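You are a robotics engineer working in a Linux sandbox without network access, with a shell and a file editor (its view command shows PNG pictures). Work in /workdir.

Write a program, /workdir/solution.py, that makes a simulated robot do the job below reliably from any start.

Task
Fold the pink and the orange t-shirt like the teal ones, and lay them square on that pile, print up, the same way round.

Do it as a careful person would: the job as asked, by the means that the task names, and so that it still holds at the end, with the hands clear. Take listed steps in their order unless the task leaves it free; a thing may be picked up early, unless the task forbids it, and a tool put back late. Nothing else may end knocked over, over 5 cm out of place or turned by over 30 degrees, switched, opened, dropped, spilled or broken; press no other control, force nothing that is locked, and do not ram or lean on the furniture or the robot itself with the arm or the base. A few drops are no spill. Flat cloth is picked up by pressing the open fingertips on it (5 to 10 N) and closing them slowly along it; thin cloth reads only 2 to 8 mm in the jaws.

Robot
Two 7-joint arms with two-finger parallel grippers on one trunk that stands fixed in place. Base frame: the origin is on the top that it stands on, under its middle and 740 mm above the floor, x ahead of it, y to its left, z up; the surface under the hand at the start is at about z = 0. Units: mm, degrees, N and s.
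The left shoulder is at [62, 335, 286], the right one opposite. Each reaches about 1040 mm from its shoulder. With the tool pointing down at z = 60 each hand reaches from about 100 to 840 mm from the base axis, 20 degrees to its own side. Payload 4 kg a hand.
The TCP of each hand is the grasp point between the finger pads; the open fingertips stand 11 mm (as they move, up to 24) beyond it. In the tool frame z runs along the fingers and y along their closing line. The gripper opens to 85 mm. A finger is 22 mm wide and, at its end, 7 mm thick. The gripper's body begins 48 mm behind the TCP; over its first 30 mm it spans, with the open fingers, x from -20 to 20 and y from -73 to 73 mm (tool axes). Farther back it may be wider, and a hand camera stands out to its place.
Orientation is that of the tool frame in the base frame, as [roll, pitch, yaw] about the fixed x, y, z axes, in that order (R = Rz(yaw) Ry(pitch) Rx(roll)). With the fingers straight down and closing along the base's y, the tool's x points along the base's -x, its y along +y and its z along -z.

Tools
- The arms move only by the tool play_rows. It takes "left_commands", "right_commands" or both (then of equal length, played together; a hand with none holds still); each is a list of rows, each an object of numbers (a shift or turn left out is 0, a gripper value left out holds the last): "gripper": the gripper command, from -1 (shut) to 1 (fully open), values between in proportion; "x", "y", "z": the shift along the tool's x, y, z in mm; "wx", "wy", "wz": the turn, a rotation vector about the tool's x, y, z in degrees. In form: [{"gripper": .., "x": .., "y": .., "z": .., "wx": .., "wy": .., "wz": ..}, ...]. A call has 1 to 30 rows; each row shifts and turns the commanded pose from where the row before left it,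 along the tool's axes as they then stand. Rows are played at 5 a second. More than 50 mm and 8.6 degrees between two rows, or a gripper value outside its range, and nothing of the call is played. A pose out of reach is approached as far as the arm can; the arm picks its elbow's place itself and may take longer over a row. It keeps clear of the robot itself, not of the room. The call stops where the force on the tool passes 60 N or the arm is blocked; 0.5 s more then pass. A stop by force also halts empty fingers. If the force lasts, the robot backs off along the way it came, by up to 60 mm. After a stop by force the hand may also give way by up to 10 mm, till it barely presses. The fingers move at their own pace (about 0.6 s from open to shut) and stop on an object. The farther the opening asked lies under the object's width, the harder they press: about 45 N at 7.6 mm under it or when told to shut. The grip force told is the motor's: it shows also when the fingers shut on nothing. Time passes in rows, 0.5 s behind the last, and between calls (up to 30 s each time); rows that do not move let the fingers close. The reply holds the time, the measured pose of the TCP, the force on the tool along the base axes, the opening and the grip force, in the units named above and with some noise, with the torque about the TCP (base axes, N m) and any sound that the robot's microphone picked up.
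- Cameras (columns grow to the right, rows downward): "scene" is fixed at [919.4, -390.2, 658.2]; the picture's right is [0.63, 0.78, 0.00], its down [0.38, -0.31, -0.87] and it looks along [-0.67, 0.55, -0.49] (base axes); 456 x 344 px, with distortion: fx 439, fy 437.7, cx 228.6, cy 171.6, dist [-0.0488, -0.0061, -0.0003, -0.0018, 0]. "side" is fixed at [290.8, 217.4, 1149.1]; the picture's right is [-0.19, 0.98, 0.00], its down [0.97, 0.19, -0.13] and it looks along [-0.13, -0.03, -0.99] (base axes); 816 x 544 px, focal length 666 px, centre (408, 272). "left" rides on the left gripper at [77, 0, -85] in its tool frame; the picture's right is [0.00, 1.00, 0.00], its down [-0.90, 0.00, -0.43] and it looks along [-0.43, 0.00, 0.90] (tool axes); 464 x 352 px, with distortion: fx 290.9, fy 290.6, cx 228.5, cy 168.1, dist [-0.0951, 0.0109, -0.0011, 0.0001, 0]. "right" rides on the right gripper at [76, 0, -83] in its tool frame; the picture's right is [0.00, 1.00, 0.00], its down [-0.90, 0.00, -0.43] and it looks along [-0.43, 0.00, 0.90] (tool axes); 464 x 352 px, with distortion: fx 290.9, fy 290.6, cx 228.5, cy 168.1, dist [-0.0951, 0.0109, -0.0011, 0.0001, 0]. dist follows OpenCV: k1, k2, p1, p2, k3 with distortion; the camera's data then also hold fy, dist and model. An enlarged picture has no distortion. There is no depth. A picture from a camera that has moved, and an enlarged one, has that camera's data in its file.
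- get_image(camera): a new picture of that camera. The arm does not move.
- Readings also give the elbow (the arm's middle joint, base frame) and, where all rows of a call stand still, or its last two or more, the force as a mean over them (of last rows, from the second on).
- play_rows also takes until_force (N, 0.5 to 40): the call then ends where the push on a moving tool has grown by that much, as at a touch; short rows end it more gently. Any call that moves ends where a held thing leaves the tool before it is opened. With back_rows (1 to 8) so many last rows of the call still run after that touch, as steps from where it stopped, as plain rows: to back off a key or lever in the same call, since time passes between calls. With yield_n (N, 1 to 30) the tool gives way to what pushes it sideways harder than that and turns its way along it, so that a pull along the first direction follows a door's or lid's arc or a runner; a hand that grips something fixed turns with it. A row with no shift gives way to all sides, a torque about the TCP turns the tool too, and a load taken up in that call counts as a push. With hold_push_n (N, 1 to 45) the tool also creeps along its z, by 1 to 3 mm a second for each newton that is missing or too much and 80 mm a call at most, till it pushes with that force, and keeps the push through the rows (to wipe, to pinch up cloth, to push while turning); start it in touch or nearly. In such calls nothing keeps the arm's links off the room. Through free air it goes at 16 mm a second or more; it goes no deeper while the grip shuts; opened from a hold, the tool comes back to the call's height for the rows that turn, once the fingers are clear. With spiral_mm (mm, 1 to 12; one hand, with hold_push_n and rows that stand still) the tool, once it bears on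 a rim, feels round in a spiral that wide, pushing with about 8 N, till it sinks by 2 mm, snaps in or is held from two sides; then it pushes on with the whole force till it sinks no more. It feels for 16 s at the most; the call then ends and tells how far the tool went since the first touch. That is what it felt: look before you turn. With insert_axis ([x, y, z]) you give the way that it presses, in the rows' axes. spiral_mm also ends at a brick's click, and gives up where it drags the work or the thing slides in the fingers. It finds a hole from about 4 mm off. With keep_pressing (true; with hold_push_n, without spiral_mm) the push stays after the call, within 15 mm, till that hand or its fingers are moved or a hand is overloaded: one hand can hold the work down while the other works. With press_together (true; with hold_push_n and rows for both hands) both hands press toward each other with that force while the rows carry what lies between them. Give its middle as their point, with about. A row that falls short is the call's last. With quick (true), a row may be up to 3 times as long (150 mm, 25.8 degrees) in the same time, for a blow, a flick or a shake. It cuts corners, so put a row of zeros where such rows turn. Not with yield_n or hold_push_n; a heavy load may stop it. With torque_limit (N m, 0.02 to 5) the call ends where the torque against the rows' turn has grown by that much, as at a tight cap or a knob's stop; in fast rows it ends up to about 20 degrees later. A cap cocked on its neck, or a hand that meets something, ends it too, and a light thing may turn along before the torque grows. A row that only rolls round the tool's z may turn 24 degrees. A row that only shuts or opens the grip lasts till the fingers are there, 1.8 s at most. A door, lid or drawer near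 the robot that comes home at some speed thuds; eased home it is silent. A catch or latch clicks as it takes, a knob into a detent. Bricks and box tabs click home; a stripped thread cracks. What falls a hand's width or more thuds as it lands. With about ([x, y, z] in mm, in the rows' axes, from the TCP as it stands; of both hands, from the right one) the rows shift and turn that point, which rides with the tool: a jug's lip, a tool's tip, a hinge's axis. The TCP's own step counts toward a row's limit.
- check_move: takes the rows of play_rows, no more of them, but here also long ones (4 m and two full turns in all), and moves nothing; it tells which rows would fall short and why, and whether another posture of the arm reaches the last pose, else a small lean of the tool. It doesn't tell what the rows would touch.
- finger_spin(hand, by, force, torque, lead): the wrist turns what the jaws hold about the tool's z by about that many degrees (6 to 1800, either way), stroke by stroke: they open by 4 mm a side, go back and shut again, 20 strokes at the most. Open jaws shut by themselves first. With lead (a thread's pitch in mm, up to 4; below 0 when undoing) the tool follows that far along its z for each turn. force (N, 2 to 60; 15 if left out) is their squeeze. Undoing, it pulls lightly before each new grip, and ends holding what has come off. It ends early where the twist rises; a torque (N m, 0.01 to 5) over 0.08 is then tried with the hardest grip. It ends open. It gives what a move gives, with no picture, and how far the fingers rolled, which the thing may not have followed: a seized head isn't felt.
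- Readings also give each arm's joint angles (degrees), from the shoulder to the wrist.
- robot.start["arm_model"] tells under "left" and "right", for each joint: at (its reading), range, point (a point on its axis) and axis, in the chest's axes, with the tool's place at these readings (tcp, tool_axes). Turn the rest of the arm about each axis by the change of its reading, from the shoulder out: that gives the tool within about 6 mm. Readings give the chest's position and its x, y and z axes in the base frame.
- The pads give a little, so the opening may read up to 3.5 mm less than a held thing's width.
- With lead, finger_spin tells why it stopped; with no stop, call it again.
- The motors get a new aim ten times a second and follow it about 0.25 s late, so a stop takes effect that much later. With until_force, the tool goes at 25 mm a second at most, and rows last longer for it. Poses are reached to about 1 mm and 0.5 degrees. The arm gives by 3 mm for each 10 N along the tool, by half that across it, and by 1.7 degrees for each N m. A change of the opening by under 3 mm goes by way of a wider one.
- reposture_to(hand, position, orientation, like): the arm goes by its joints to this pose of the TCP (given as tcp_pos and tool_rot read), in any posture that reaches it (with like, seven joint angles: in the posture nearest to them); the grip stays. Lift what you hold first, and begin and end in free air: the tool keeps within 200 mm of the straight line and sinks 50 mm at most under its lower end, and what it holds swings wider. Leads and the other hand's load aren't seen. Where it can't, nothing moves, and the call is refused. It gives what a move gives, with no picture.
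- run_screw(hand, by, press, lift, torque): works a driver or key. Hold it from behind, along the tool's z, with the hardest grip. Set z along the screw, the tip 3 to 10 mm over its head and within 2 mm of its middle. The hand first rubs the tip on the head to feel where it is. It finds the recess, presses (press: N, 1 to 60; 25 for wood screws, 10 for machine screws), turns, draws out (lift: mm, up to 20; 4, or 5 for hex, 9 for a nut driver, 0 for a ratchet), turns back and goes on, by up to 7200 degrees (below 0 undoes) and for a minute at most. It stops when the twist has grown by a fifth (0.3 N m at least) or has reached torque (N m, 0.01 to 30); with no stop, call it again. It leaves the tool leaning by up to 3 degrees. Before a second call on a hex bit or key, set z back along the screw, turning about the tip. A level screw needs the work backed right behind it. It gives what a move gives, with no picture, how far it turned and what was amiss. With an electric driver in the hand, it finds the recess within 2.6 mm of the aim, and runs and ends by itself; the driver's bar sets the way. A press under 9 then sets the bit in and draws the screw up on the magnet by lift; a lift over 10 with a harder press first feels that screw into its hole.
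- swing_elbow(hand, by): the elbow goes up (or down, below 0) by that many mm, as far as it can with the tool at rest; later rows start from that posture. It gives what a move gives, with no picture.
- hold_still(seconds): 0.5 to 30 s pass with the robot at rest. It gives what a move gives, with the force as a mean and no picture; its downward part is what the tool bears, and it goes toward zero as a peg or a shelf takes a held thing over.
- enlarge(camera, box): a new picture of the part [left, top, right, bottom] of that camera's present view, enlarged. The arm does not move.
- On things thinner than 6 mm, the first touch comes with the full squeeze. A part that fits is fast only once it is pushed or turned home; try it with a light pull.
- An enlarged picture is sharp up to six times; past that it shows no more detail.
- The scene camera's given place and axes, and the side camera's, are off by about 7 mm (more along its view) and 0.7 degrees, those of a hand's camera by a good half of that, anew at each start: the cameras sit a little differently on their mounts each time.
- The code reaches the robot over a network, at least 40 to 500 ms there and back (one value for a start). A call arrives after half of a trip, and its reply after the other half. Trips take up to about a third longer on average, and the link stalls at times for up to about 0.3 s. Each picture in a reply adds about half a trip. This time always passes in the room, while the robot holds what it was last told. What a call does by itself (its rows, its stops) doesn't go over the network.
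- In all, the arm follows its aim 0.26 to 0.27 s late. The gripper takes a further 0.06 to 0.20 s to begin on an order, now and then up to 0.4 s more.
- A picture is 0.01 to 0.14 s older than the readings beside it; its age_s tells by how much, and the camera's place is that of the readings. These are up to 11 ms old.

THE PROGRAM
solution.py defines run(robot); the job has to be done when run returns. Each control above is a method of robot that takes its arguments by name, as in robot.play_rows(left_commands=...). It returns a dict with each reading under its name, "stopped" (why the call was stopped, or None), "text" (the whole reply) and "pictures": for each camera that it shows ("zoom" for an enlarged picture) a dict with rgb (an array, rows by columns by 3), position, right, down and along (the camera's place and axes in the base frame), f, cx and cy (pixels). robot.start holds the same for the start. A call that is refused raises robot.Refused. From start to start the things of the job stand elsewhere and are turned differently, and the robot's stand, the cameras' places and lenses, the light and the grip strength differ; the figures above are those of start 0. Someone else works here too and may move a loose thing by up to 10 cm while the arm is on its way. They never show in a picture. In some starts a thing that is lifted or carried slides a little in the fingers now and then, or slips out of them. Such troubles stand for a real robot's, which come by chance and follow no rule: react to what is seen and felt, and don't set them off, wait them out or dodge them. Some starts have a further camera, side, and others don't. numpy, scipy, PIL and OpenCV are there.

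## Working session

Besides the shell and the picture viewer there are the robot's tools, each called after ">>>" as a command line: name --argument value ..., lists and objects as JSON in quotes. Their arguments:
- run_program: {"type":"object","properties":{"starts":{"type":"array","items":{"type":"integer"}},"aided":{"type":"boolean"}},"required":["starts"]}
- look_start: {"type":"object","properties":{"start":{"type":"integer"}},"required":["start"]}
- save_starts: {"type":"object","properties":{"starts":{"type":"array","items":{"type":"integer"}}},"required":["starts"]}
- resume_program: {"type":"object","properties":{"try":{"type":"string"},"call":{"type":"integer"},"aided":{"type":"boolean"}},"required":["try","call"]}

Start 0 reads:
time_s: 0.0
left_tcp_pos: [493.2, 387.2, 311.0]
left_tool_rot: [180.0, 0.0, -180.0]
left_force: [0.5, -0.1, 0.2]
left_moment: [0.01, -0.01, -0.03]
left_grip_width: 85.2
left_grasp_force: 0.1
left_joint angles: [27.4, 22.3, 51.8, 85.4, -17.6, 80.7, -154.8]
left_elbow: [211.4, 259.6, 673.0]
right_tcp_pos: [372.5, -52.6, 344.0]
right_tool_rot: [180.0, 0.0, -180.0]
right_force: [0.1, 0.4, -0.5]
right_moment: [0.02, 0.0, 0.01]
right_grip_width: 85.2
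right_grasp_force: 0.1
right_joint angles: [33.9, 15.1, -10.1, 82.3, 2.6, 82.8, 136.0]
right_elbow: [153.0, -274.5, 690.5]
chest position: [-0.1, -0.0, 286.0]
chest axes: [[1.0, 0.0, 0.0], [0.0, 1.0, 0.0], [0.0, 0.0, 1.0]]
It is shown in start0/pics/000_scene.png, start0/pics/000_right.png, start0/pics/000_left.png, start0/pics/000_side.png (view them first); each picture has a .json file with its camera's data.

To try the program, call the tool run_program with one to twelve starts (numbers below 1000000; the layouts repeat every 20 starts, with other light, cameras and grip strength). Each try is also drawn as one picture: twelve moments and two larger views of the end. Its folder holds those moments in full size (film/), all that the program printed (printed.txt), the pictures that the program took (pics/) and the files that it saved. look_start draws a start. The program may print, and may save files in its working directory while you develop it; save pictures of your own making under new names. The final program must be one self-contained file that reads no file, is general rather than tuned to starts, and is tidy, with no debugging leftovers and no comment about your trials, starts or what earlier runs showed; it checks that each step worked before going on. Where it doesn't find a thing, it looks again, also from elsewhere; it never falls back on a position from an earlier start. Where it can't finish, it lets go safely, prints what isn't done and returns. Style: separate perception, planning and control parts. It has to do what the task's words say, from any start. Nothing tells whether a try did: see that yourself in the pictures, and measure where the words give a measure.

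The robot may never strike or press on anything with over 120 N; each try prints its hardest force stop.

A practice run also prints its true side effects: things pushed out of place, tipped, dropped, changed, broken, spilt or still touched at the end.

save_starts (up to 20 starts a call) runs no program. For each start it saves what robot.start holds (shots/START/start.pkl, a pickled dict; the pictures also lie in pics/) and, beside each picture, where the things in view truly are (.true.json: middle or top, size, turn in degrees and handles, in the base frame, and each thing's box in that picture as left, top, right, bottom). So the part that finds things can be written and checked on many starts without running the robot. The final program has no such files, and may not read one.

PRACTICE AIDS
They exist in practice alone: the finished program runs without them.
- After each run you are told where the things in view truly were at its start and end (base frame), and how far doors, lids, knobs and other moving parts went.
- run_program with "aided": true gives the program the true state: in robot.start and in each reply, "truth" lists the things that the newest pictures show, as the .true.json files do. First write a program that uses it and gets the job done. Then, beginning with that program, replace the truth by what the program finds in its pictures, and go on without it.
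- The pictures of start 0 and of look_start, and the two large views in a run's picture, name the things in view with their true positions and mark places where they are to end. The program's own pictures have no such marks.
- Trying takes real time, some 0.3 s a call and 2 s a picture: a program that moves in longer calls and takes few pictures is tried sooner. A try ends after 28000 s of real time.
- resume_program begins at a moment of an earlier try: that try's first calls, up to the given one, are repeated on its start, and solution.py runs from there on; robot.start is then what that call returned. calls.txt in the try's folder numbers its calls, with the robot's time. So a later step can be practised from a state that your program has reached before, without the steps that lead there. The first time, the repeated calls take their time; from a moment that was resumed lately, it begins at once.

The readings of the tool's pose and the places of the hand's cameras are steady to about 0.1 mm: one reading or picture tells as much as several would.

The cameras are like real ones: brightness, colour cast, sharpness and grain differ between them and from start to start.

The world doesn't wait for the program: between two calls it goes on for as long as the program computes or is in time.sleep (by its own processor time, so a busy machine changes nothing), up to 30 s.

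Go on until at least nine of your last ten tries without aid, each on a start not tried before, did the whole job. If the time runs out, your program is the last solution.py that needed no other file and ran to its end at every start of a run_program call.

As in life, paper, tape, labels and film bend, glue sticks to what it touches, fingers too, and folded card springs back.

```bash
cd /workdir; ls -laR . | head -50; cat start0/pics/*.json; nproc; free -g; python3 -c "import cv2, scipy, numpy; print(cv2.__version__, scipy.__version__, numpy.__version__)"; pip list 2>/dev/null
```

```text
.:
total 16
drwxr-xr-x  4 agent agent 4096 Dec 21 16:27 .
drwxr-xr-x 22 root  root  4096 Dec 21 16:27 ..
drwxr-xr-x  2 agent agent 4096 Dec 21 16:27 pics
drwxr-xr-x  3 agent agent 4096 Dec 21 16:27 start0

./pics:
total 8
drwxr-xr-x 2 agent agent 4096 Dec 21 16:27 .
drwxr-xr-x 4 agent agent 4096 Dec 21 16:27 ..

./start0:
total 12
drwxr-xr-x 3 agent agent 4096 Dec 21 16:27 .
drwxr-xr-x 4 agent agent 4096 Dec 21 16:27 ..
drwxr-xr-x 2 agent agent 4096 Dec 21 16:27 pics

./start0/pics:
total 1100
drwxr-xr-x 2 agent agent   4096 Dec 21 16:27 .
drwxr-xr-x 3 agent agent   4096 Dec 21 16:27 ..
-rw-r--r-- 1 agent agent    269 Jan  1  1970 000_left.json
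-rw-r--r-- 1 agent agent 182845 Jan  1  1970 000_left.png
-rw-r--r-- 1 agent agent    268 Jan  1  1970 000_right.json
-rw-r--r-- 1 agent agent 183881 Jan  1  1970 000_right.png
-rw-r--r-- 1 agent agent    276 Jan  1  1970 000_scene.json
-rw-r--r-- 1 agent agent 203662 Jan  1  1970 000_scene.png
-rw-r--r-- 1 agent agent    196 Jan  1  1970 000_side.json
-rw-r--r-- 1 agent agent 524845 Jan  1  1970 000_side.png
{"position": [417.2, 387.1, 395.5], "right": [0.0004, 1.0, 0.0004], "down": [0.903, -0.0005, 0.4296], "along": [0.4296, 0.0001, -0.903], "f": 290.9, "cx": 228.5, "cy": 168.1, "fy": 290.6, "dist": [-0.0951, 0.0109, -0.0011, 0.0001, 0], "model": "radial", "age_s": 0.045}{"position": [296.3, -52.4, 426.6], "right": [0.0003, 1.0, 0.0002], "down": [0.9031, -0.0004, 0.4294], "along": [0.4294, 0.0, -0.9031], "f": 290.9, "cx": 228.5, "cy": 168.1, "fy": 290.6, "dist": [-0.0951, 0.0109, -0.0011, 0.0001, 0], "model": "radial", "age_s": 0.023}{"position": [919.4, -390.2, 658.2], "right": [0.6318, 0.7751, 0.0], "down": [0.3833, -0.3125, -0.8692], "along": [-0.6737, 0.5492, -0.4945], "f": 439.0, "cx": 228.6, "cy": 171.6, "fy": 437.7, "dist": [-0.0488, -0.0061, -0.0003, -0.0018, 0], "model": "radial", "age_s": 0.066}{"position": [290.8, 217.4, 1149.1], "right": [-0.1948, 0.9808, 0.0], "down": [0.9723, 0.1931, -0.1319], "along": [-0.1294, -0.0257, -0.9913], "f": 666.5, "cx": 408.0, "cy": 272.0, "age_s": 0.074}2
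               total        used        free      shared  buff/cache   available
Mem:               3           0           3           0           0           3
Swap:              0           0           0
4.12.0 1.16.1 2.3.5
```

View /workdir/start0/pics/000_scene.png

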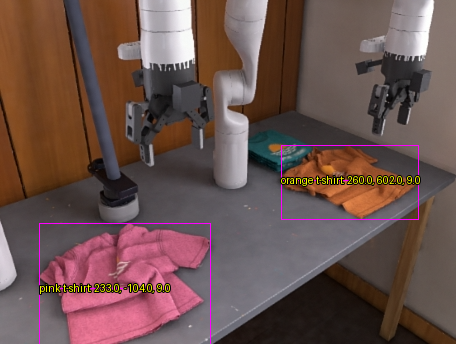

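View /workdir/start0/pics/000_side.png

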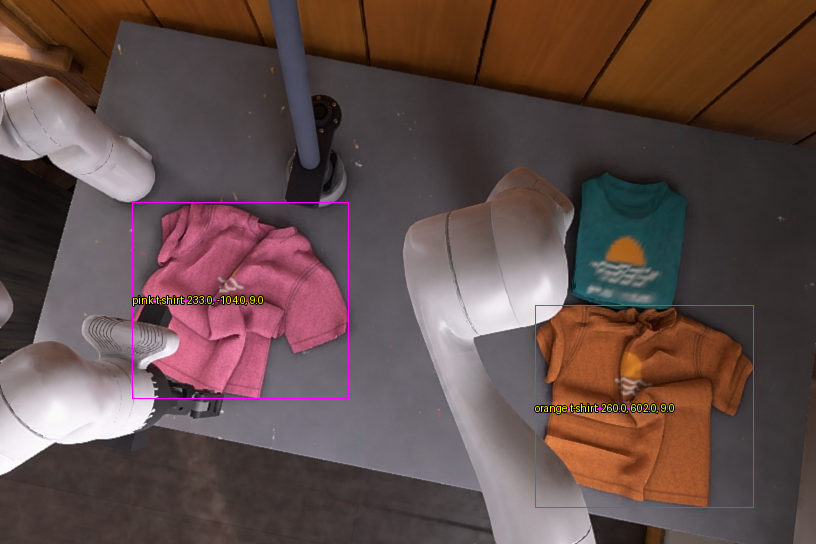

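View /workdir/start0/pics/000_left.png

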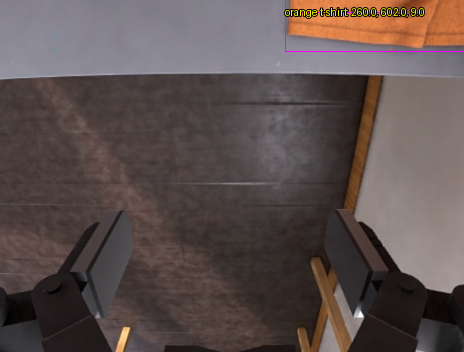

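View /workdir/start0/pics/000_right.png

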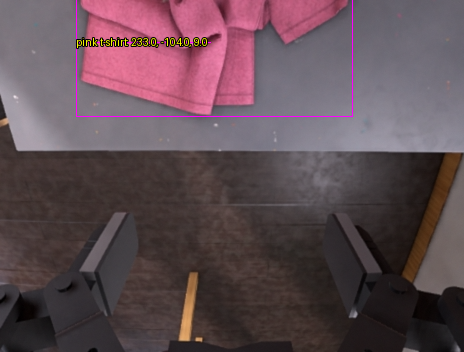

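>>> save_starts --starts '[0,1,2,3,4,5,6,7,8,9,10,11,12,13,14,15,16,17,18,19]'

```text
shots/0: start.pkl, pics/000_scene.true.json, pics/000_right.true.json, pics/000_left.true.json, pics/000_side.true.json
shots/1: start.pkl, pics/000_scene.true.json, pics/000_right.true.json, pics/000_left.true.json, pics/000_side.true.json
shots/2: start.pkl, pics/000_scene.true.json, pics/000_right.true.json, pics/000_left.true.json, pics/000_side.true.json
shots/3: start.pkl, pics/000_scene.true.json, pics/000_right.true.json, pics/000_left.true.json, pics/000_side.true.json
shots/4: start.pkl, pics/000_scene.true.json, pics/000_right.true.json, pics/000_left.true.json, pics/000_side.true.json
shots/5: start.pkl, pics/000_scene.true.json, pics/000_right.true.json, pics/000_left.true.json, pics/000_side.true.json
shots/6: start.pkl, pics/000_scene.true.json, pics/000_right.true.json, pics/000_left.true.json, pics/000_side.true.json
shots/7: start.pkl, pics/000_scene.true.json, pics/000_right.true.json, pics/000_left.true.json, pics/000_side.true.json
shots/8: start.pkl, pics/000_scene.true.json, pics/000_right.true.json, pics/000_left.true.json, pics/000_side.true.json
shots/9: start.pkl, pics/000_scene.true.json, pics/000_right.true.json, pics/000_left.true.json, pics/000_side.true.json
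shots/10: start.pkl, pics/000_scene.true.json, pics/000_right.true.json, pics/000_left.true.json, pics/000_side.true.json
shots/11: start.pkl, pics/000_scene.true.json, pics/000_right.true.json, pics/000_left.true.json, pics/000_side.true.json
shots/12: start.pkl, pics/000_scene.true.json, pics/000_right.true.json, pics/000_left.true.json, pics/000_side.true.json
shots/13: start.pkl, pics/000_scene.true.json, pics/000_right.true.json, pics/000_left.true.json, pics/000_side.true.json
shots/14: start.pkl, pics/000_scene.true.json, pics/000_right.true.json, pics/000_left.true.json, pics/000_side.true.json
shots/15: start.pkl, pics/000_scene.true.json, pics/000_right.true.json, pics/000_left.true.json, pics/000_side.true.json
shots/16: start.pkl, pics/000_scene.true.json, pics/000_right.true.json, pics/000_left.true.json, pics/000_side.true.json
shots/17: start.pkl, pics/000_scene.true.json, pics/000_right.true.json, pics/000_left.true.json, pics/000_side.true.json
shots/18: start.pkl, pics/000_scene.true.json, pics/000_right.true.json, pics/000_left.true.json, pics/000_side.true.json
shots/19: start.pkl, pics/000_scene.true.json, pics/000_right.true.json, pics/000_left.true.json, pics/000_side.true.json
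```

```bash
cd /workdir; ls shots/0 shots/0/pics; cat shots/0/pics/000_side.true.json; echo; python3 -c "
import pickle
s=pickle.load(open('shots/0/start.pkl','rb'))
for k,v in s.items():
    if k=='pictures':
        for c,p in v.items(): print(c,{a:(b.shape if a=='rgb' else b) for a,b in p.items()})
    else: print(k,repr(v))
"
```

```text
shots/0:
pics
start.pkl

shots/0/pics:
000_left.json
000_left.png
000_left.true.json
000_right.json
000_right.png
000_right.true.json
000_scene.json
000_scene.png
000_scene.true.json
000_side.json
000_side.png
000_side.true.json
{"time_s": 0.0, "things": [{"name": "pink t-shirt", "centre": [233.0, -104.0, 9.0], "corners": [[111.0, -241.0, 1.0], [354.0, -276.0, 2.0], [392.0, -18.0, 2.0], [168.0, 64.0, 5.0]], "top_z": 43.0, "box": [132, 202, 348, 398]}, {"name": "orange t-shirt", "centre": [260.0, 602.0, 9.0], "corners": [[169.0, 783.0, 5.0], [151.0, 443.0, 14.0], [421.0, 463.0, 2.0], [421.0, 748.0, 2.0]], "top_z": 41.0, "box": [535, 305, 753, 507]}]}
stopped None
text 'time_s: 0.0\nleft_tcp_pos: [493.2, 387.2, 311.0]\nleft_tool_rot: [180.0, 0.0, -180.0]\nleft_force: [0.5, -0.1, 0.2]\nleft_moment: [0.01, -0.01, -0.03]\nleft_grip_width: 85.2\nleft_grasp_force: 0.1\nleft_joint angles: [27.4, 22.3, 51.8, 85.4, -17.6, 80.7, -154.8]\nleft_elbow: [211.4, 259.6, 673.0]\nright_tcp_pos: [372.5, -52.6, 344.0]\nright_tool_rot: [180.0, 0.0, -180.0]\nright_force: [0.1, 0.4, -0.5]\nright_moment: [0.02, 0.0, 0.01]\nright_grip_width: 85.2\nright_grasp_force: 0.1\nright_joint angles: [33.9, 15.1, -10.1, 82.3, 2.6, 82.8, 136.0]\nright_elbow: [153.0, -274.5, 690.5]\nchest position: [-0.1, -0.0, 286.0]\nchest axes: [[1.0, 0.0, 0.0], [0.0, 1.0, 0.0], [0.0, 0.0, 1.0]]'
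time_s 0.0
left_tcp_pos [493.2, 387.2, 311.0]
left_tool_rot [180.0, 0.0, -180.0]
left_force [0.5, -0.1, 0.2]
left_moment [0.01, -0.01, -0.03]
left_grip_width 85.2
left_grasp_force 0.1
left_joint angles [27.4, 22.3, 51.8, 85.4, -17.6, 80.7, -154.8]
left_elbow [211.4, 259.6, 673.0]
right_tcp_pos [372.5, -52.6, 344.0]
right_tool_rot [180.0, 0.0, -180.0]
right_force [0.1, 0.4, -0.5]
right_moment [0.02, 0.0, 0.01]
right_grip_width 85.2
right_grasp_force 0.1
right_joint angles [33.9, 15.1, -10.1, 82.3, 2.6, 82.8, 136.0]
right_elbow [153.0, -274.5, 690.5]
chest position [-0.1, -0.0, 286.0]
chest axes [[1.0, 0.0, 0.0], [0.0, 1.0, 0.0], [0.0, 0.0, 1.0]]
scene {'position': array([ 919.4, -390.2,  658.2]), 'right': array([0.6318, 0.7751, 0.    ]), 'down': array([ 0.3833, -0.3125, -0.8692]), 'along': array([-0.6737,  0.5492, -0.4945]), 'f': 439.0, 'cx': 228.6, 'cy': 171.6, 'fy': 437.7, 'dist': array([-0.0488, -0.0061, -0.0003, -0.0018,  0.    ]), 'model': 'radial', 'age_s': 0.066, 'rgb': (344, 456, 3)}
right {'position': array([296.3, -52.4, 426.6]), 'right': array([3.e-04, 1.e+00, 2.e-04]), 'down': array([ 9.031e-01, -4.000e-04,  4.294e-01]), 'along': array([ 0.4294,  0.    , -0.9031]), 'f': 290.9, 'cx': 228.5, 'cy': 168.1, 'fy': 290.6, 'dist': array([-0.0951,  0.0109, -0.0011,  0.0001,  0.    ]), 'model': 'radial', 'age_s': 0.023, 'rgb': (352, 464, 3)}
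left {'position': array([417.2, 387.1, 395.5]), 'right': array([4.e-04, 1.e+00, 4.e-04]), 'down': array([ 9.030e-01, -5.000e-04,  4.296e-01]), 'along': array([ 4.296e-01,  1.000e-04, -9.030e-01]), 'f': 290.9, 'cx': 228.5, 'cy': 168.1, 'fy': 290.6, 'dist': array([-0.0951,  0.0109, -0.0011,  0.0001,  0.    ]), 'model': 'radial', 'age_s': 0.045, 'rgb': (352, 464, 3)}
side {'position': array([ 290.8,  217.4, 1149.1]), 'right': array([-0.1948,  0.9808,  0.    ]), 'down': array([ 0.9723,  0.1931, -0.1319]), 'along': array([-0.1294, -0.0257, -0.9913]), 'f': 666.5, 'cx': 408.0, 'cy': 272.0, 'age_s': 0.074, 'rgb': (544, 816, 3)}
arm_model {'left': {'at': [27.37, 22.35, 51.79, 85.44, -17.63, 80.71, -154.84], 'range': [[-175.0, 175.0], [-126.0, 126.0], [-175.0, 175.0], [2.0, 145.0], [-175.0, 175.0], [-117.0, 117.0], [-175.0, 175.0]], 'point': [[60.0, 330.0, -128.3], [62.5, 334.8, 0.0], [136.4, 303.7, 194.6], [209.8, 261.2, 387.3], [398.3, 343.0, 351.8], [493.0, 387.3, 334.8], [493.1, 387.2, 167.3]], 'axis': [[0.0, 0.0, -1.0], [0.4597, 0.888, 0.0], [0.3377, -0.1748, 0.9249], [-0.3609, 0.8834, 0.2988], [0.8934, 0.4195, -0.161], [-0.425, 0.9052, -0.0001], [0.0004, 0.0001, -1.0]], 'slides': [False, False, False, False, False, False, False], 'tcp': [493.2, 387.2, 25.3], 'tool_axes': [[-1.0, 0.0001, -0.0004], [0.0001, 1.0, 0.0001], [0.0004, 0.0001, -1.0]]}, 'right': {'at': [33.9, 15.05, -10.13, 82.34, 2.64, 82.83, 135.97], 'range': [[-175.0, 175.0], [-126.0, 126.0], [-175.0, 175.0], [2.0, 145.0], [-175.0, 175.0], [-117.0, 117.0], [-175.0, 175.0]], 'point': [[60.0, -330.0, -128.3], [63.0, -334.5, 0.0], [111.9, -309.3, 203.2], [152.8, -274.2, 406.6], [297.1, -125.9, 381.0], [372.6, -52.7, 367.8], [372.5, -52.6, 200.3]], 'axis': [[0.0, 0.0, 1.0], [-0.5578, 0.83, 0.0], [-0.2155, -0.1449, -0.9657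], [-0.6901, 0.7222, 0.0457], [-0.7134, -0.6896, 0.1247], [-0.695, 0.719, -0.0001], [-0.0001, 0.0, 1.0]], 'slides': [False, False, False, False, False, False, False], 'tcp': [372.5, -52.6, 58.2], 'tool_axes': [[-1.0, 0.0, -0.0001], [0.0, 1.0, 0.0], [0.0001, 0.0, -1.0]]}}
```

```bash
cd /workdir; python3 -c "
import pickle,json,cv2,numpy as np
ims=[];sc=[]
for i in range(20):
    s=pickle.load(open(f'shots/{i}/start.pkl','rb'))
    print(i,list(s['pictures']),s['left_tcp_pos'],s['right_tcp_pos'],s['chest position'] if 'chest position' in s else None, [ (c,p['rgb'].shape, p['position']) for c,p in s['pictures'].items() if c in('side','scene')])
    for t in json.load(open(f'shots/{i}/pics/000_side.true.json')): print('    ',t)
" | cut -c1-400 | head -120
```

```text
0 ['scene', 'right', 'left', 'side'] [493.2, 387.2, 311.0] [372.5, -52.6, 344.0] [-0.1, -0.0, 286.0] [('scene', (344, 456, 3), array([ 919.4, -390.2,  658.2])), ('side', (544, 816, 3), array([ 290.8,  217.4, 1149.1]))]
     time_s
     things
1 ['scene', 'right', 'left', 'side'] [350.5, 297.8, 344.9] [376.0, -13.7, 295.8] [0.2, 0.1, 285.7] [('scene', (344, 456, 3), array([950.2, 110.2, 753.1])), ('side', (544, 816, 3), array([  61.5,  -31.7, 1095.2]))]
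     time_s
     things
2 ['scene', 'right', 'left', 'side'] [479.8, 403.8, 254.2] [375.2, -28.6, 268.3] [0.1, 0.1, 285.8] [('scene', (344, 456, 3), array([1348.2,   57. ,  905.9])), ('side', (544, 816, 3), array([  98.1,  197.7, 1131.8]))]
     time_s
     things
3 ['scene', 'right', 'left', 'side'] [447.1, 309.4, 306.4] [376.0, -17.5, 342.1] [-0.2, 0.0, 285.7] [('scene', (344, 456, 3), array([971.1,  59.5, 786.5])), ('side', (544, 816, 3), array([ 101.7,  123.4, 1126.9]))]
     time_s
     things
4 ['scene', 'right', 'left', 'side'] [512.4, 361.4, 291.2] [375.3, -22.4, 334.5] [-0.1, 0.1, 285.7] [('scene', (344, 456, 3), array([1109.9,  607.7, 1092.3])), ('side', (544, 816, 3), array([  18.2,  320.6, 1102.6]))]
     time_s
     things
5 ['scene', 'right', 'left', 'side'] [485.5, 397.8, 340.5] [454.3, -70.4, 261.3] [0.2, -0.0, 285.8] [('scene', (344, 456, 3), array([ 733.2, -368.8,  847.7])), ('side', (544, 816, 3), array([ -93.9,  273. , 1072.4]))]
     time_s
     things
6 ['scene', 'right', 'left', 'side'] [503.0, 424.7, 254.7] [375.5, -23.7, 344.3] [0.1, 0.0, 285.9] [('scene', (344, 456, 3), array([1256.7,  468.7,  989.2])), ('side', (544, 816, 3), array([  17.7,  326.1, 1100.2]))]
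     time_s
     things
7 ['scene', 'right', 'left', 'side'] [452.9, 300.4, 344.3] [373.8, -44.2, 322.3] [-0.1, 0.0, 285.8] [('scene', (344, 456, 3), array([1203.6,  121.8, 1061.6])), ('side', (544, 816, 3), array([ -81.5,  283. , 1071.9]))]
     time_s
     things
8 ['scene', 'right', 'left', 'side'] [424.8, 338.8, 295.0] [375.5, -24.3, 336.2] [0.2, 0.0, 285.7] [('scene', (344, 456, 3), array([998.4, 308.6, 714.4])), ('side', (544, 816, 3), array([ 148.4,   87.5, 1127.3]))]
     time_s
     things
9 ['scene', 'right', 'left', 'side'] [447.8, 308.0, 292.0] [450.1, -94.5, 287.0] [0.1, 0.2, 285.9] [('scene', (344, 456, 3), array([  7.9, 717.6, 916.1])), ('side', (544, 816, 3), array([ 339.2,  535. , 1427.7]))]
     time_s
     things
10 ['scene', 'right', 'left', 'side'] [499.0, 426.0, 317.4] [373.8, -43.3, 335.9] [-0.1, 0.0, 285.8] [('scene', (344, 456, 3), array([-100.2,  678.4,  904.8])), ('side', (544, 816, 3), array([   5.3,   86. , 1472.4]))]
     time_s
     things
11 ['scene', 'right', 'left', 'side'] [456.4, 429.6, 286.7] [375.8, -14.9, 290.0] [-0.1, -0.1, 285.9] [('scene', (344, 456, 3), array([1090. ,  379.1, 1156.5])), ('side', (544, 816, 3), array([ 215.9,  477.9, 1083.2]))]
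     time_s
     things
12 ['scene', 'right', 'left', 'side'] [466.8, 279.1, 262.3] [424.5, -177.2, 325.6] [0.1, 0.1, 285.6] [('scene', (344, 456, 3), array([893.5, 298.4, 848.4])), ('side', (544, 816, 3), array([ 118.2,  134.2, 1123.5]))]
     time_s
     things
13 ['scene', 'right', 'left', 'side'] [477.2, 406.8, 307.7] [375.3, -25.3, 320.7] [-0.0, -0.0, 285.9] [('scene', (344, 456, 3), array([1068.7,  380.2,  640.6])), ('side', (544, 816, 3), array([  12.9,  409.7, 1446.2]))]
     time_s
     things
14 ['scene', 'right', 'left', 'side'] [517.0, 354.6, 305.2] [376.1, -10.2, 332.7] [-0.0, -0.1, 285.9] [('scene', (344, 456, 3), array([-118.6,  564.6,  967.5])), ('side', (544, 816, 3), array([ 173.7,  358.4, 1481.8]))]
     time_s
     things
15 ['scene', 'right', 'left', 'side'] [429.0, 334.4, 309.1] [452.4, -82.0, 328.7] [-0.1, -0.0, 285.8] [('scene', (344, 456, 3), array([ 677. , -519.2,  726.9])), ('side', (544, 816, 3), array([  41. , -187. , 1061.3]))]
     time_s
     things
16 ['scene', 'right', 'left', 'side'] [521.0, 346.5, 307.3] [373.0, -48.4, 315.0] [0.1, -0.1, 285.9] [('scene', (344, 456, 3), array([-57.8, 661. , 938.7])), ('side', (544, 816, 3), array([ -48.3,   24.8, 1087.7]))]
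     time_s
     things
17 ['scene', 'right', 'left', 'side'] [485.7, 418.5, 327.6] [534.4, -96.2, 247.9] [0.0, 0.2, 285.7] [('scene', (344, 456, 3), array([948.5, 472. , 814.6])), ('side', (544, 816, 3), array([ -76.5,  233.8, 1083.7]))]
     time_s
     things
18 ['scene', 'right', 'left', 'side'] [437.9, 421.1, 315.1] [375.9, -14.0, 291.5] [-0.0, -0.1, 285.8] [('scene', (344, 456, 3), array([1243.9,  566.7,  894.8])), ('side', (544, 816, 3), array([1.1000e+00, 2.6140e+02, 1.1008e+03]))]
     time_s
     things
19 ['scene', 'right', 'left', 'side'] [515.4, 428.1, 269.8] [374.1, -38.1, 325.3] [0.1, 0.0, 285.8] [('scene', (344, 456, 3), array([-113.6,  588.2,  957. ])), ('side', (544, 816, 3), array([ 154. ,  351.3, 1483.6]))]
     time_s
     things
```

```bash
cd /workdir; mkdir -p v; python3 -c "
import pickle,json,cv2,numpy as np
S=[pickle.load(open(f'shots/{i}/start.pkl','rb')) for i in range(20)]
for k in range(5):
    ims=[]
    for i in range(4*k,4*k+4):
        im=S[i]['pictures']['side']['rgb'][:,:,::-1].copy(); cv2.putText(im,str(i),(5,25),0,0.9,(0,255,255),2); ims.append(im)
    cv2.imwrite(f'v/side{k}.png',np.vstack([np.hstack(ims[:2]),np.hstack(ims[2:])]))
ims=[]
for i in range(20):
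    im=S[i]['pictures']['scene']['rgb'][:,:,::-1].copy(); cv2.putText(im,str(i),(5,25),0,0.9,(0,255,255),2); ims.append(im)
cv2.imwrite('v/scene.png',np.vstack([np.hstack(ims[4*r:4*r+4]) for r in range(5)]))
for i in range(20):
    for t in json.load(open(f'shots/{i}/pics/000_side.true.json'))['things']: print(i,t['name'],t.get('centre'),t.get('corners'),t.get('top_z'))
"
```

```text
0 pink t-shirt [233.0, -104.0, 9.0] [[111.0, -241.0, 1.0], [354.0, -276.0, 2.0], [392.0, -18.0, 2.0], [168.0, 64.0, 5.0]] 43.0
0 orange t-shirt [260.0, 602.0, 9.0] [[169.0, 783.0, 5.0], [151.0, 443.0, 14.0], [421.0, 463.0, 2.0], [421.0, 748.0, 2.0]] 41.0
1 pink t-shirt [267.0, -198.0, 9.0] [[173.0, -45.0, 5.0], [171.0, -355.0, 1.0], [416.0, -347.0, 2.0], [408.0, -85.0, 2.0]] 43.0
1 orange t-shirt [259.0, 602.0, 9.0] [[169.0, 783.0, 5.0], [151.0, 443.0, 14.0], [421.0, 463.0, 2.0], [421.0, 748.0, 2.0]] 41.0
2 pink t-shirt [249.0, -172.0, 9.0] [[117.0, -49.0, 5.0], [198.0, -349.0, 1.0], [432.0, -275.0, 2.0], [354.0, -26.0, 2.0]] 43.0
2 orange t-shirt [259.0, 602.0, 9.0] [[169.0, 783.0, 5.0], [151.0, 443.0, 14.0], [421.0, 463.0, 2.0], [421.0, 748.0, 2.0]] 41.0
3 pink t-shirt [263.0, -210.0, 9.0] [[149.0, -71.0, 5.0], [190.0, -379.0, 1.0], [432.0, -336.0, 2.0], [387.0, -79.0, 2.0]] 43.0
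3 orange t-shirt [260.0, 602.0, 9.0] [[169.0, 783.0, 5.0], [151.0, 443.0, 14.0], [421.0, 463.0, 2.0], [421.0, 748.0, 2.0]] 41.0
4 pink t-shirt [272.0, -194.0, 9.0] [[161.0, -53.0, 5.0], [160.0, -334.0, 12.0], [437.0, -325.0, 2.0], [399.0, -66.0, 2.0]] 43.0
4 orange t-shirt [260.0, 602.0, 9.0] [[169.0, 783.0, 5.0], [151.0, 443.0, 14.0], [421.0, 463.0, 2.0], [421.0, 748.0, 2.0]] 41.0
5 pink t-shirt [251.0, -142.0, 9.0] [[148.0, 5.0, 5.0], [165.0, -305.0, 1.0], [409.0, -281.0, 2.0], [384.0, -21.0, 2.0]] 43.0
5 orange t-shirt [259.0, 602.0, 9.0] [[169.0, 783.0, 5.0], [151.0, 443.0, 14.0], [421.0, 463.0, 2.0], [421.0, 748.0, 2.0]] 41.0
6 pink t-shirt [284.0, -200.0, 9.0] [[176.0, -57.0, 5.0], [204.0, -366.0, 1.0], [447.0, -334.0, 2.0], [414.0, -75.0, 2.0]] 43.0
6 orange t-shirt [260.0, 602.0, 9.0] [[169.0, 783.0, 5.0], [151.0, 443.0, 14.0], [421.0, 463.0, 2.0], [421.0, 748.0, 2.0]] 41.0
7 pink t-shirt [295.0, -213.0, 9.0] [[182.0, -74.0, 5.0], [221.0, -382.0, 1.0], [462.0, -341.0, 2.0], [420.0, -83.0, 2.0]] 43.0
7 orange t-shirt [259.0, 602.0, 9.0] [[169.0, 783.0, 5.0], [151.0, 443.0, 14.0], [421.0, 463.0, 2.0], [421.0, 748.0, 2.0]] 41.0
8 pink t-shirt [267.0, -206.0, 9.0] [[153.0, -67.0, 5.0], [194.0, -375.0, 1.0], [435.0, -332.0, 2.0], [391.0, -75.0, 2.0]] 43.0
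8 orange t-shirt [260.0, 602.0, 9.0] [[169.0, 783.0, 5.0], [151.0, 443.0, 14.0], [421.0, 463.0, 2.0], [421.0, 748.0, 2.0]] 41.0
9 pink t-shirt [258.0, -166.0, 9.0] [[139.0, -32.0, 5.0], [192.0, -338.0, 1.0], [431.0, -286.0, 2.0], [377.0, -30.0, 2.0]] 43.0
9 orange t-shirt [259.0, 602.0, 9.0] [[169.0, 783.0, 5.0], [151.0, 443.0, 14.0], [421.0, 463.0, 2.0], [421.0, 748.0, 2.0]] 41.0
10 pink t-shirt [245.0, -183.0, 9.0] [[100.0, -77.0, 5.0], [215.0, -365.0, 1.0], [439.0, -265.0, 2.0], [333.0, -26.0, 2.0]] 43.0
10 orange t-shirt [260.0, 602.0, 9.0] [[169.0, 783.0, 5.0], [151.0, 443.0, 14.0], [421.0, 463.0, 2.0], [421.0, 748.0, 2.0]] 41.0
11 pink t-shirt [231.0, -150.0, 9.0] [[90.0, -39.0, 5.0], [195.0, -331.0, 1.0], [422.0, -238.0, 2.0], [324.0, 4.0, 2.0]] 43.0
11 orange t-shirt [259.0, 602.0, 9.0] [[169.0, 783.0, 5.0], [151.0, 443.0, 14.0], [421.0, 463.0, 2.0], [421.0, 748.0, 2.0]] 41.0
12 pink t-shirt [247.0, -192.0, 9.0] [[102.0, -87.0, 5.0], [219.0, -374.0, 1.0], [441.0, -273.0, 2.0], [334.0, -34.0, 2.0]] 43.0
12 orange t-shirt [259.0, 552.0, 9.0] [[169.0, 733.0, 5.0], [151.0, 393.0, 14.0], [421.0, 413.0, 2.0], [421.0, 698.0, 2.0]] 41.0
13 pink t-shirt [270.0, -166.0, 9.0] [[136.0, -46.0, 5.0], [224.0, -344.0, 1.0], [456.0, -265.0, 2.0], [373.0, -17.0, 2.0]] 43.0
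13 orange t-shirt [260.0, 602.0, 9.0] [[169.0, 783.0, 5.0], [151.0, 443.0, 14.0], [421.0, 463.0, 2.0], [421.0, 748.0, 2.0]] 41.0
14 pink t-shirt [279.0, -220.0, 9.0] [[169.0, -77.0, 5.0], [199.0, -386.0, 1.0], [442.0, -352.0, 2.0], [407.0, -93.0, 2.0]] 43.0
14 orange t-shirt [260.0, 602.0, 9.0] [[169.0, 783.0, 5.0], [151.0, 443.0, 14.0], [421.0, 463.0, 2.0], [421.0, 748.0, 2.0]] 41.0
15 pink t-shirt [185.0, -131.0, 9.0] [[55.0, -263.0, 1.0], [295.0, -310.0, 2.0], [348.0, -54.0, 2.0], [129.0, 39.0, 5.0]] 43.0
15 orange t-shirt [259.0, 602.0, 9.0] [[169.0, 783.0, 5.0], [151.0, 443.0, 14.0], [421.0, 463.0, 2.0], [421.0, 748.0, 2.0]] 41.0
16 pink t-shirt [266.0, -230.0, 9.0] [[164.0, -82.0, 5.0], [178.0, -392.0, 1.0], [422.0, -371.0, 2.0], [400.0, -110.0, 2.0]] 43.0
16 orange t-shirt [260.0, 602.0, 9.0] [[169.0, 783.0, 5.0], [151.0, 443.0, 14.0], [421.0, 463.0, 2.0], [421.0, 748.0, 2.0]] 41.0
17 pink t-shirt [259.0, -229.0, 9.0] [[131.0, -104.0, 5.0], [204.0, -405.0, 1.0], [439.0, -337.0, 2.0], [368.0, -86.0, 2.0]] 43.0
17 orange t-shirt [260.0, 602.0, 9.0] [[169.0, 783.0, 5.0], [151.0, 443.0, 14.0], [421.0, 463.0, 2.0], [421.0, 748.0, 2.0]] 41.0
18 pink t-shirt [277.0, -175.0, 9.0] [[144.0, -55.0, 5.0], [230.0, -353.0, 1.0], [462.0, -276.0, 2.0], [380.0, -28.0, 2.0]] 43.0
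18 orange t-shirt [260.0, 602.0, 9.0] [[169.0, 783.0, 5.0], [151.0, 443.0, 14.0], [421.0, 463.0, 2.0], [421.0, 748.0, 2.0]] 41.0
19 pink t-shirt [237.0, -152.0, 9.0] [[89.0, -50.0, 5.0], [213.0, -334.0, 1.0], [433.0, -227.0, 2.0], [320.0, 8.0, 2.0]] 43.0
19 orange t-shirt [260.0, 602.0, 9.0] [[169.0, 783.0, 5.0], [151.0, 443.0, 14.0], [421.0, 463.0, 2.0], [421.0, 748.0, 2.0]] 41.0
```

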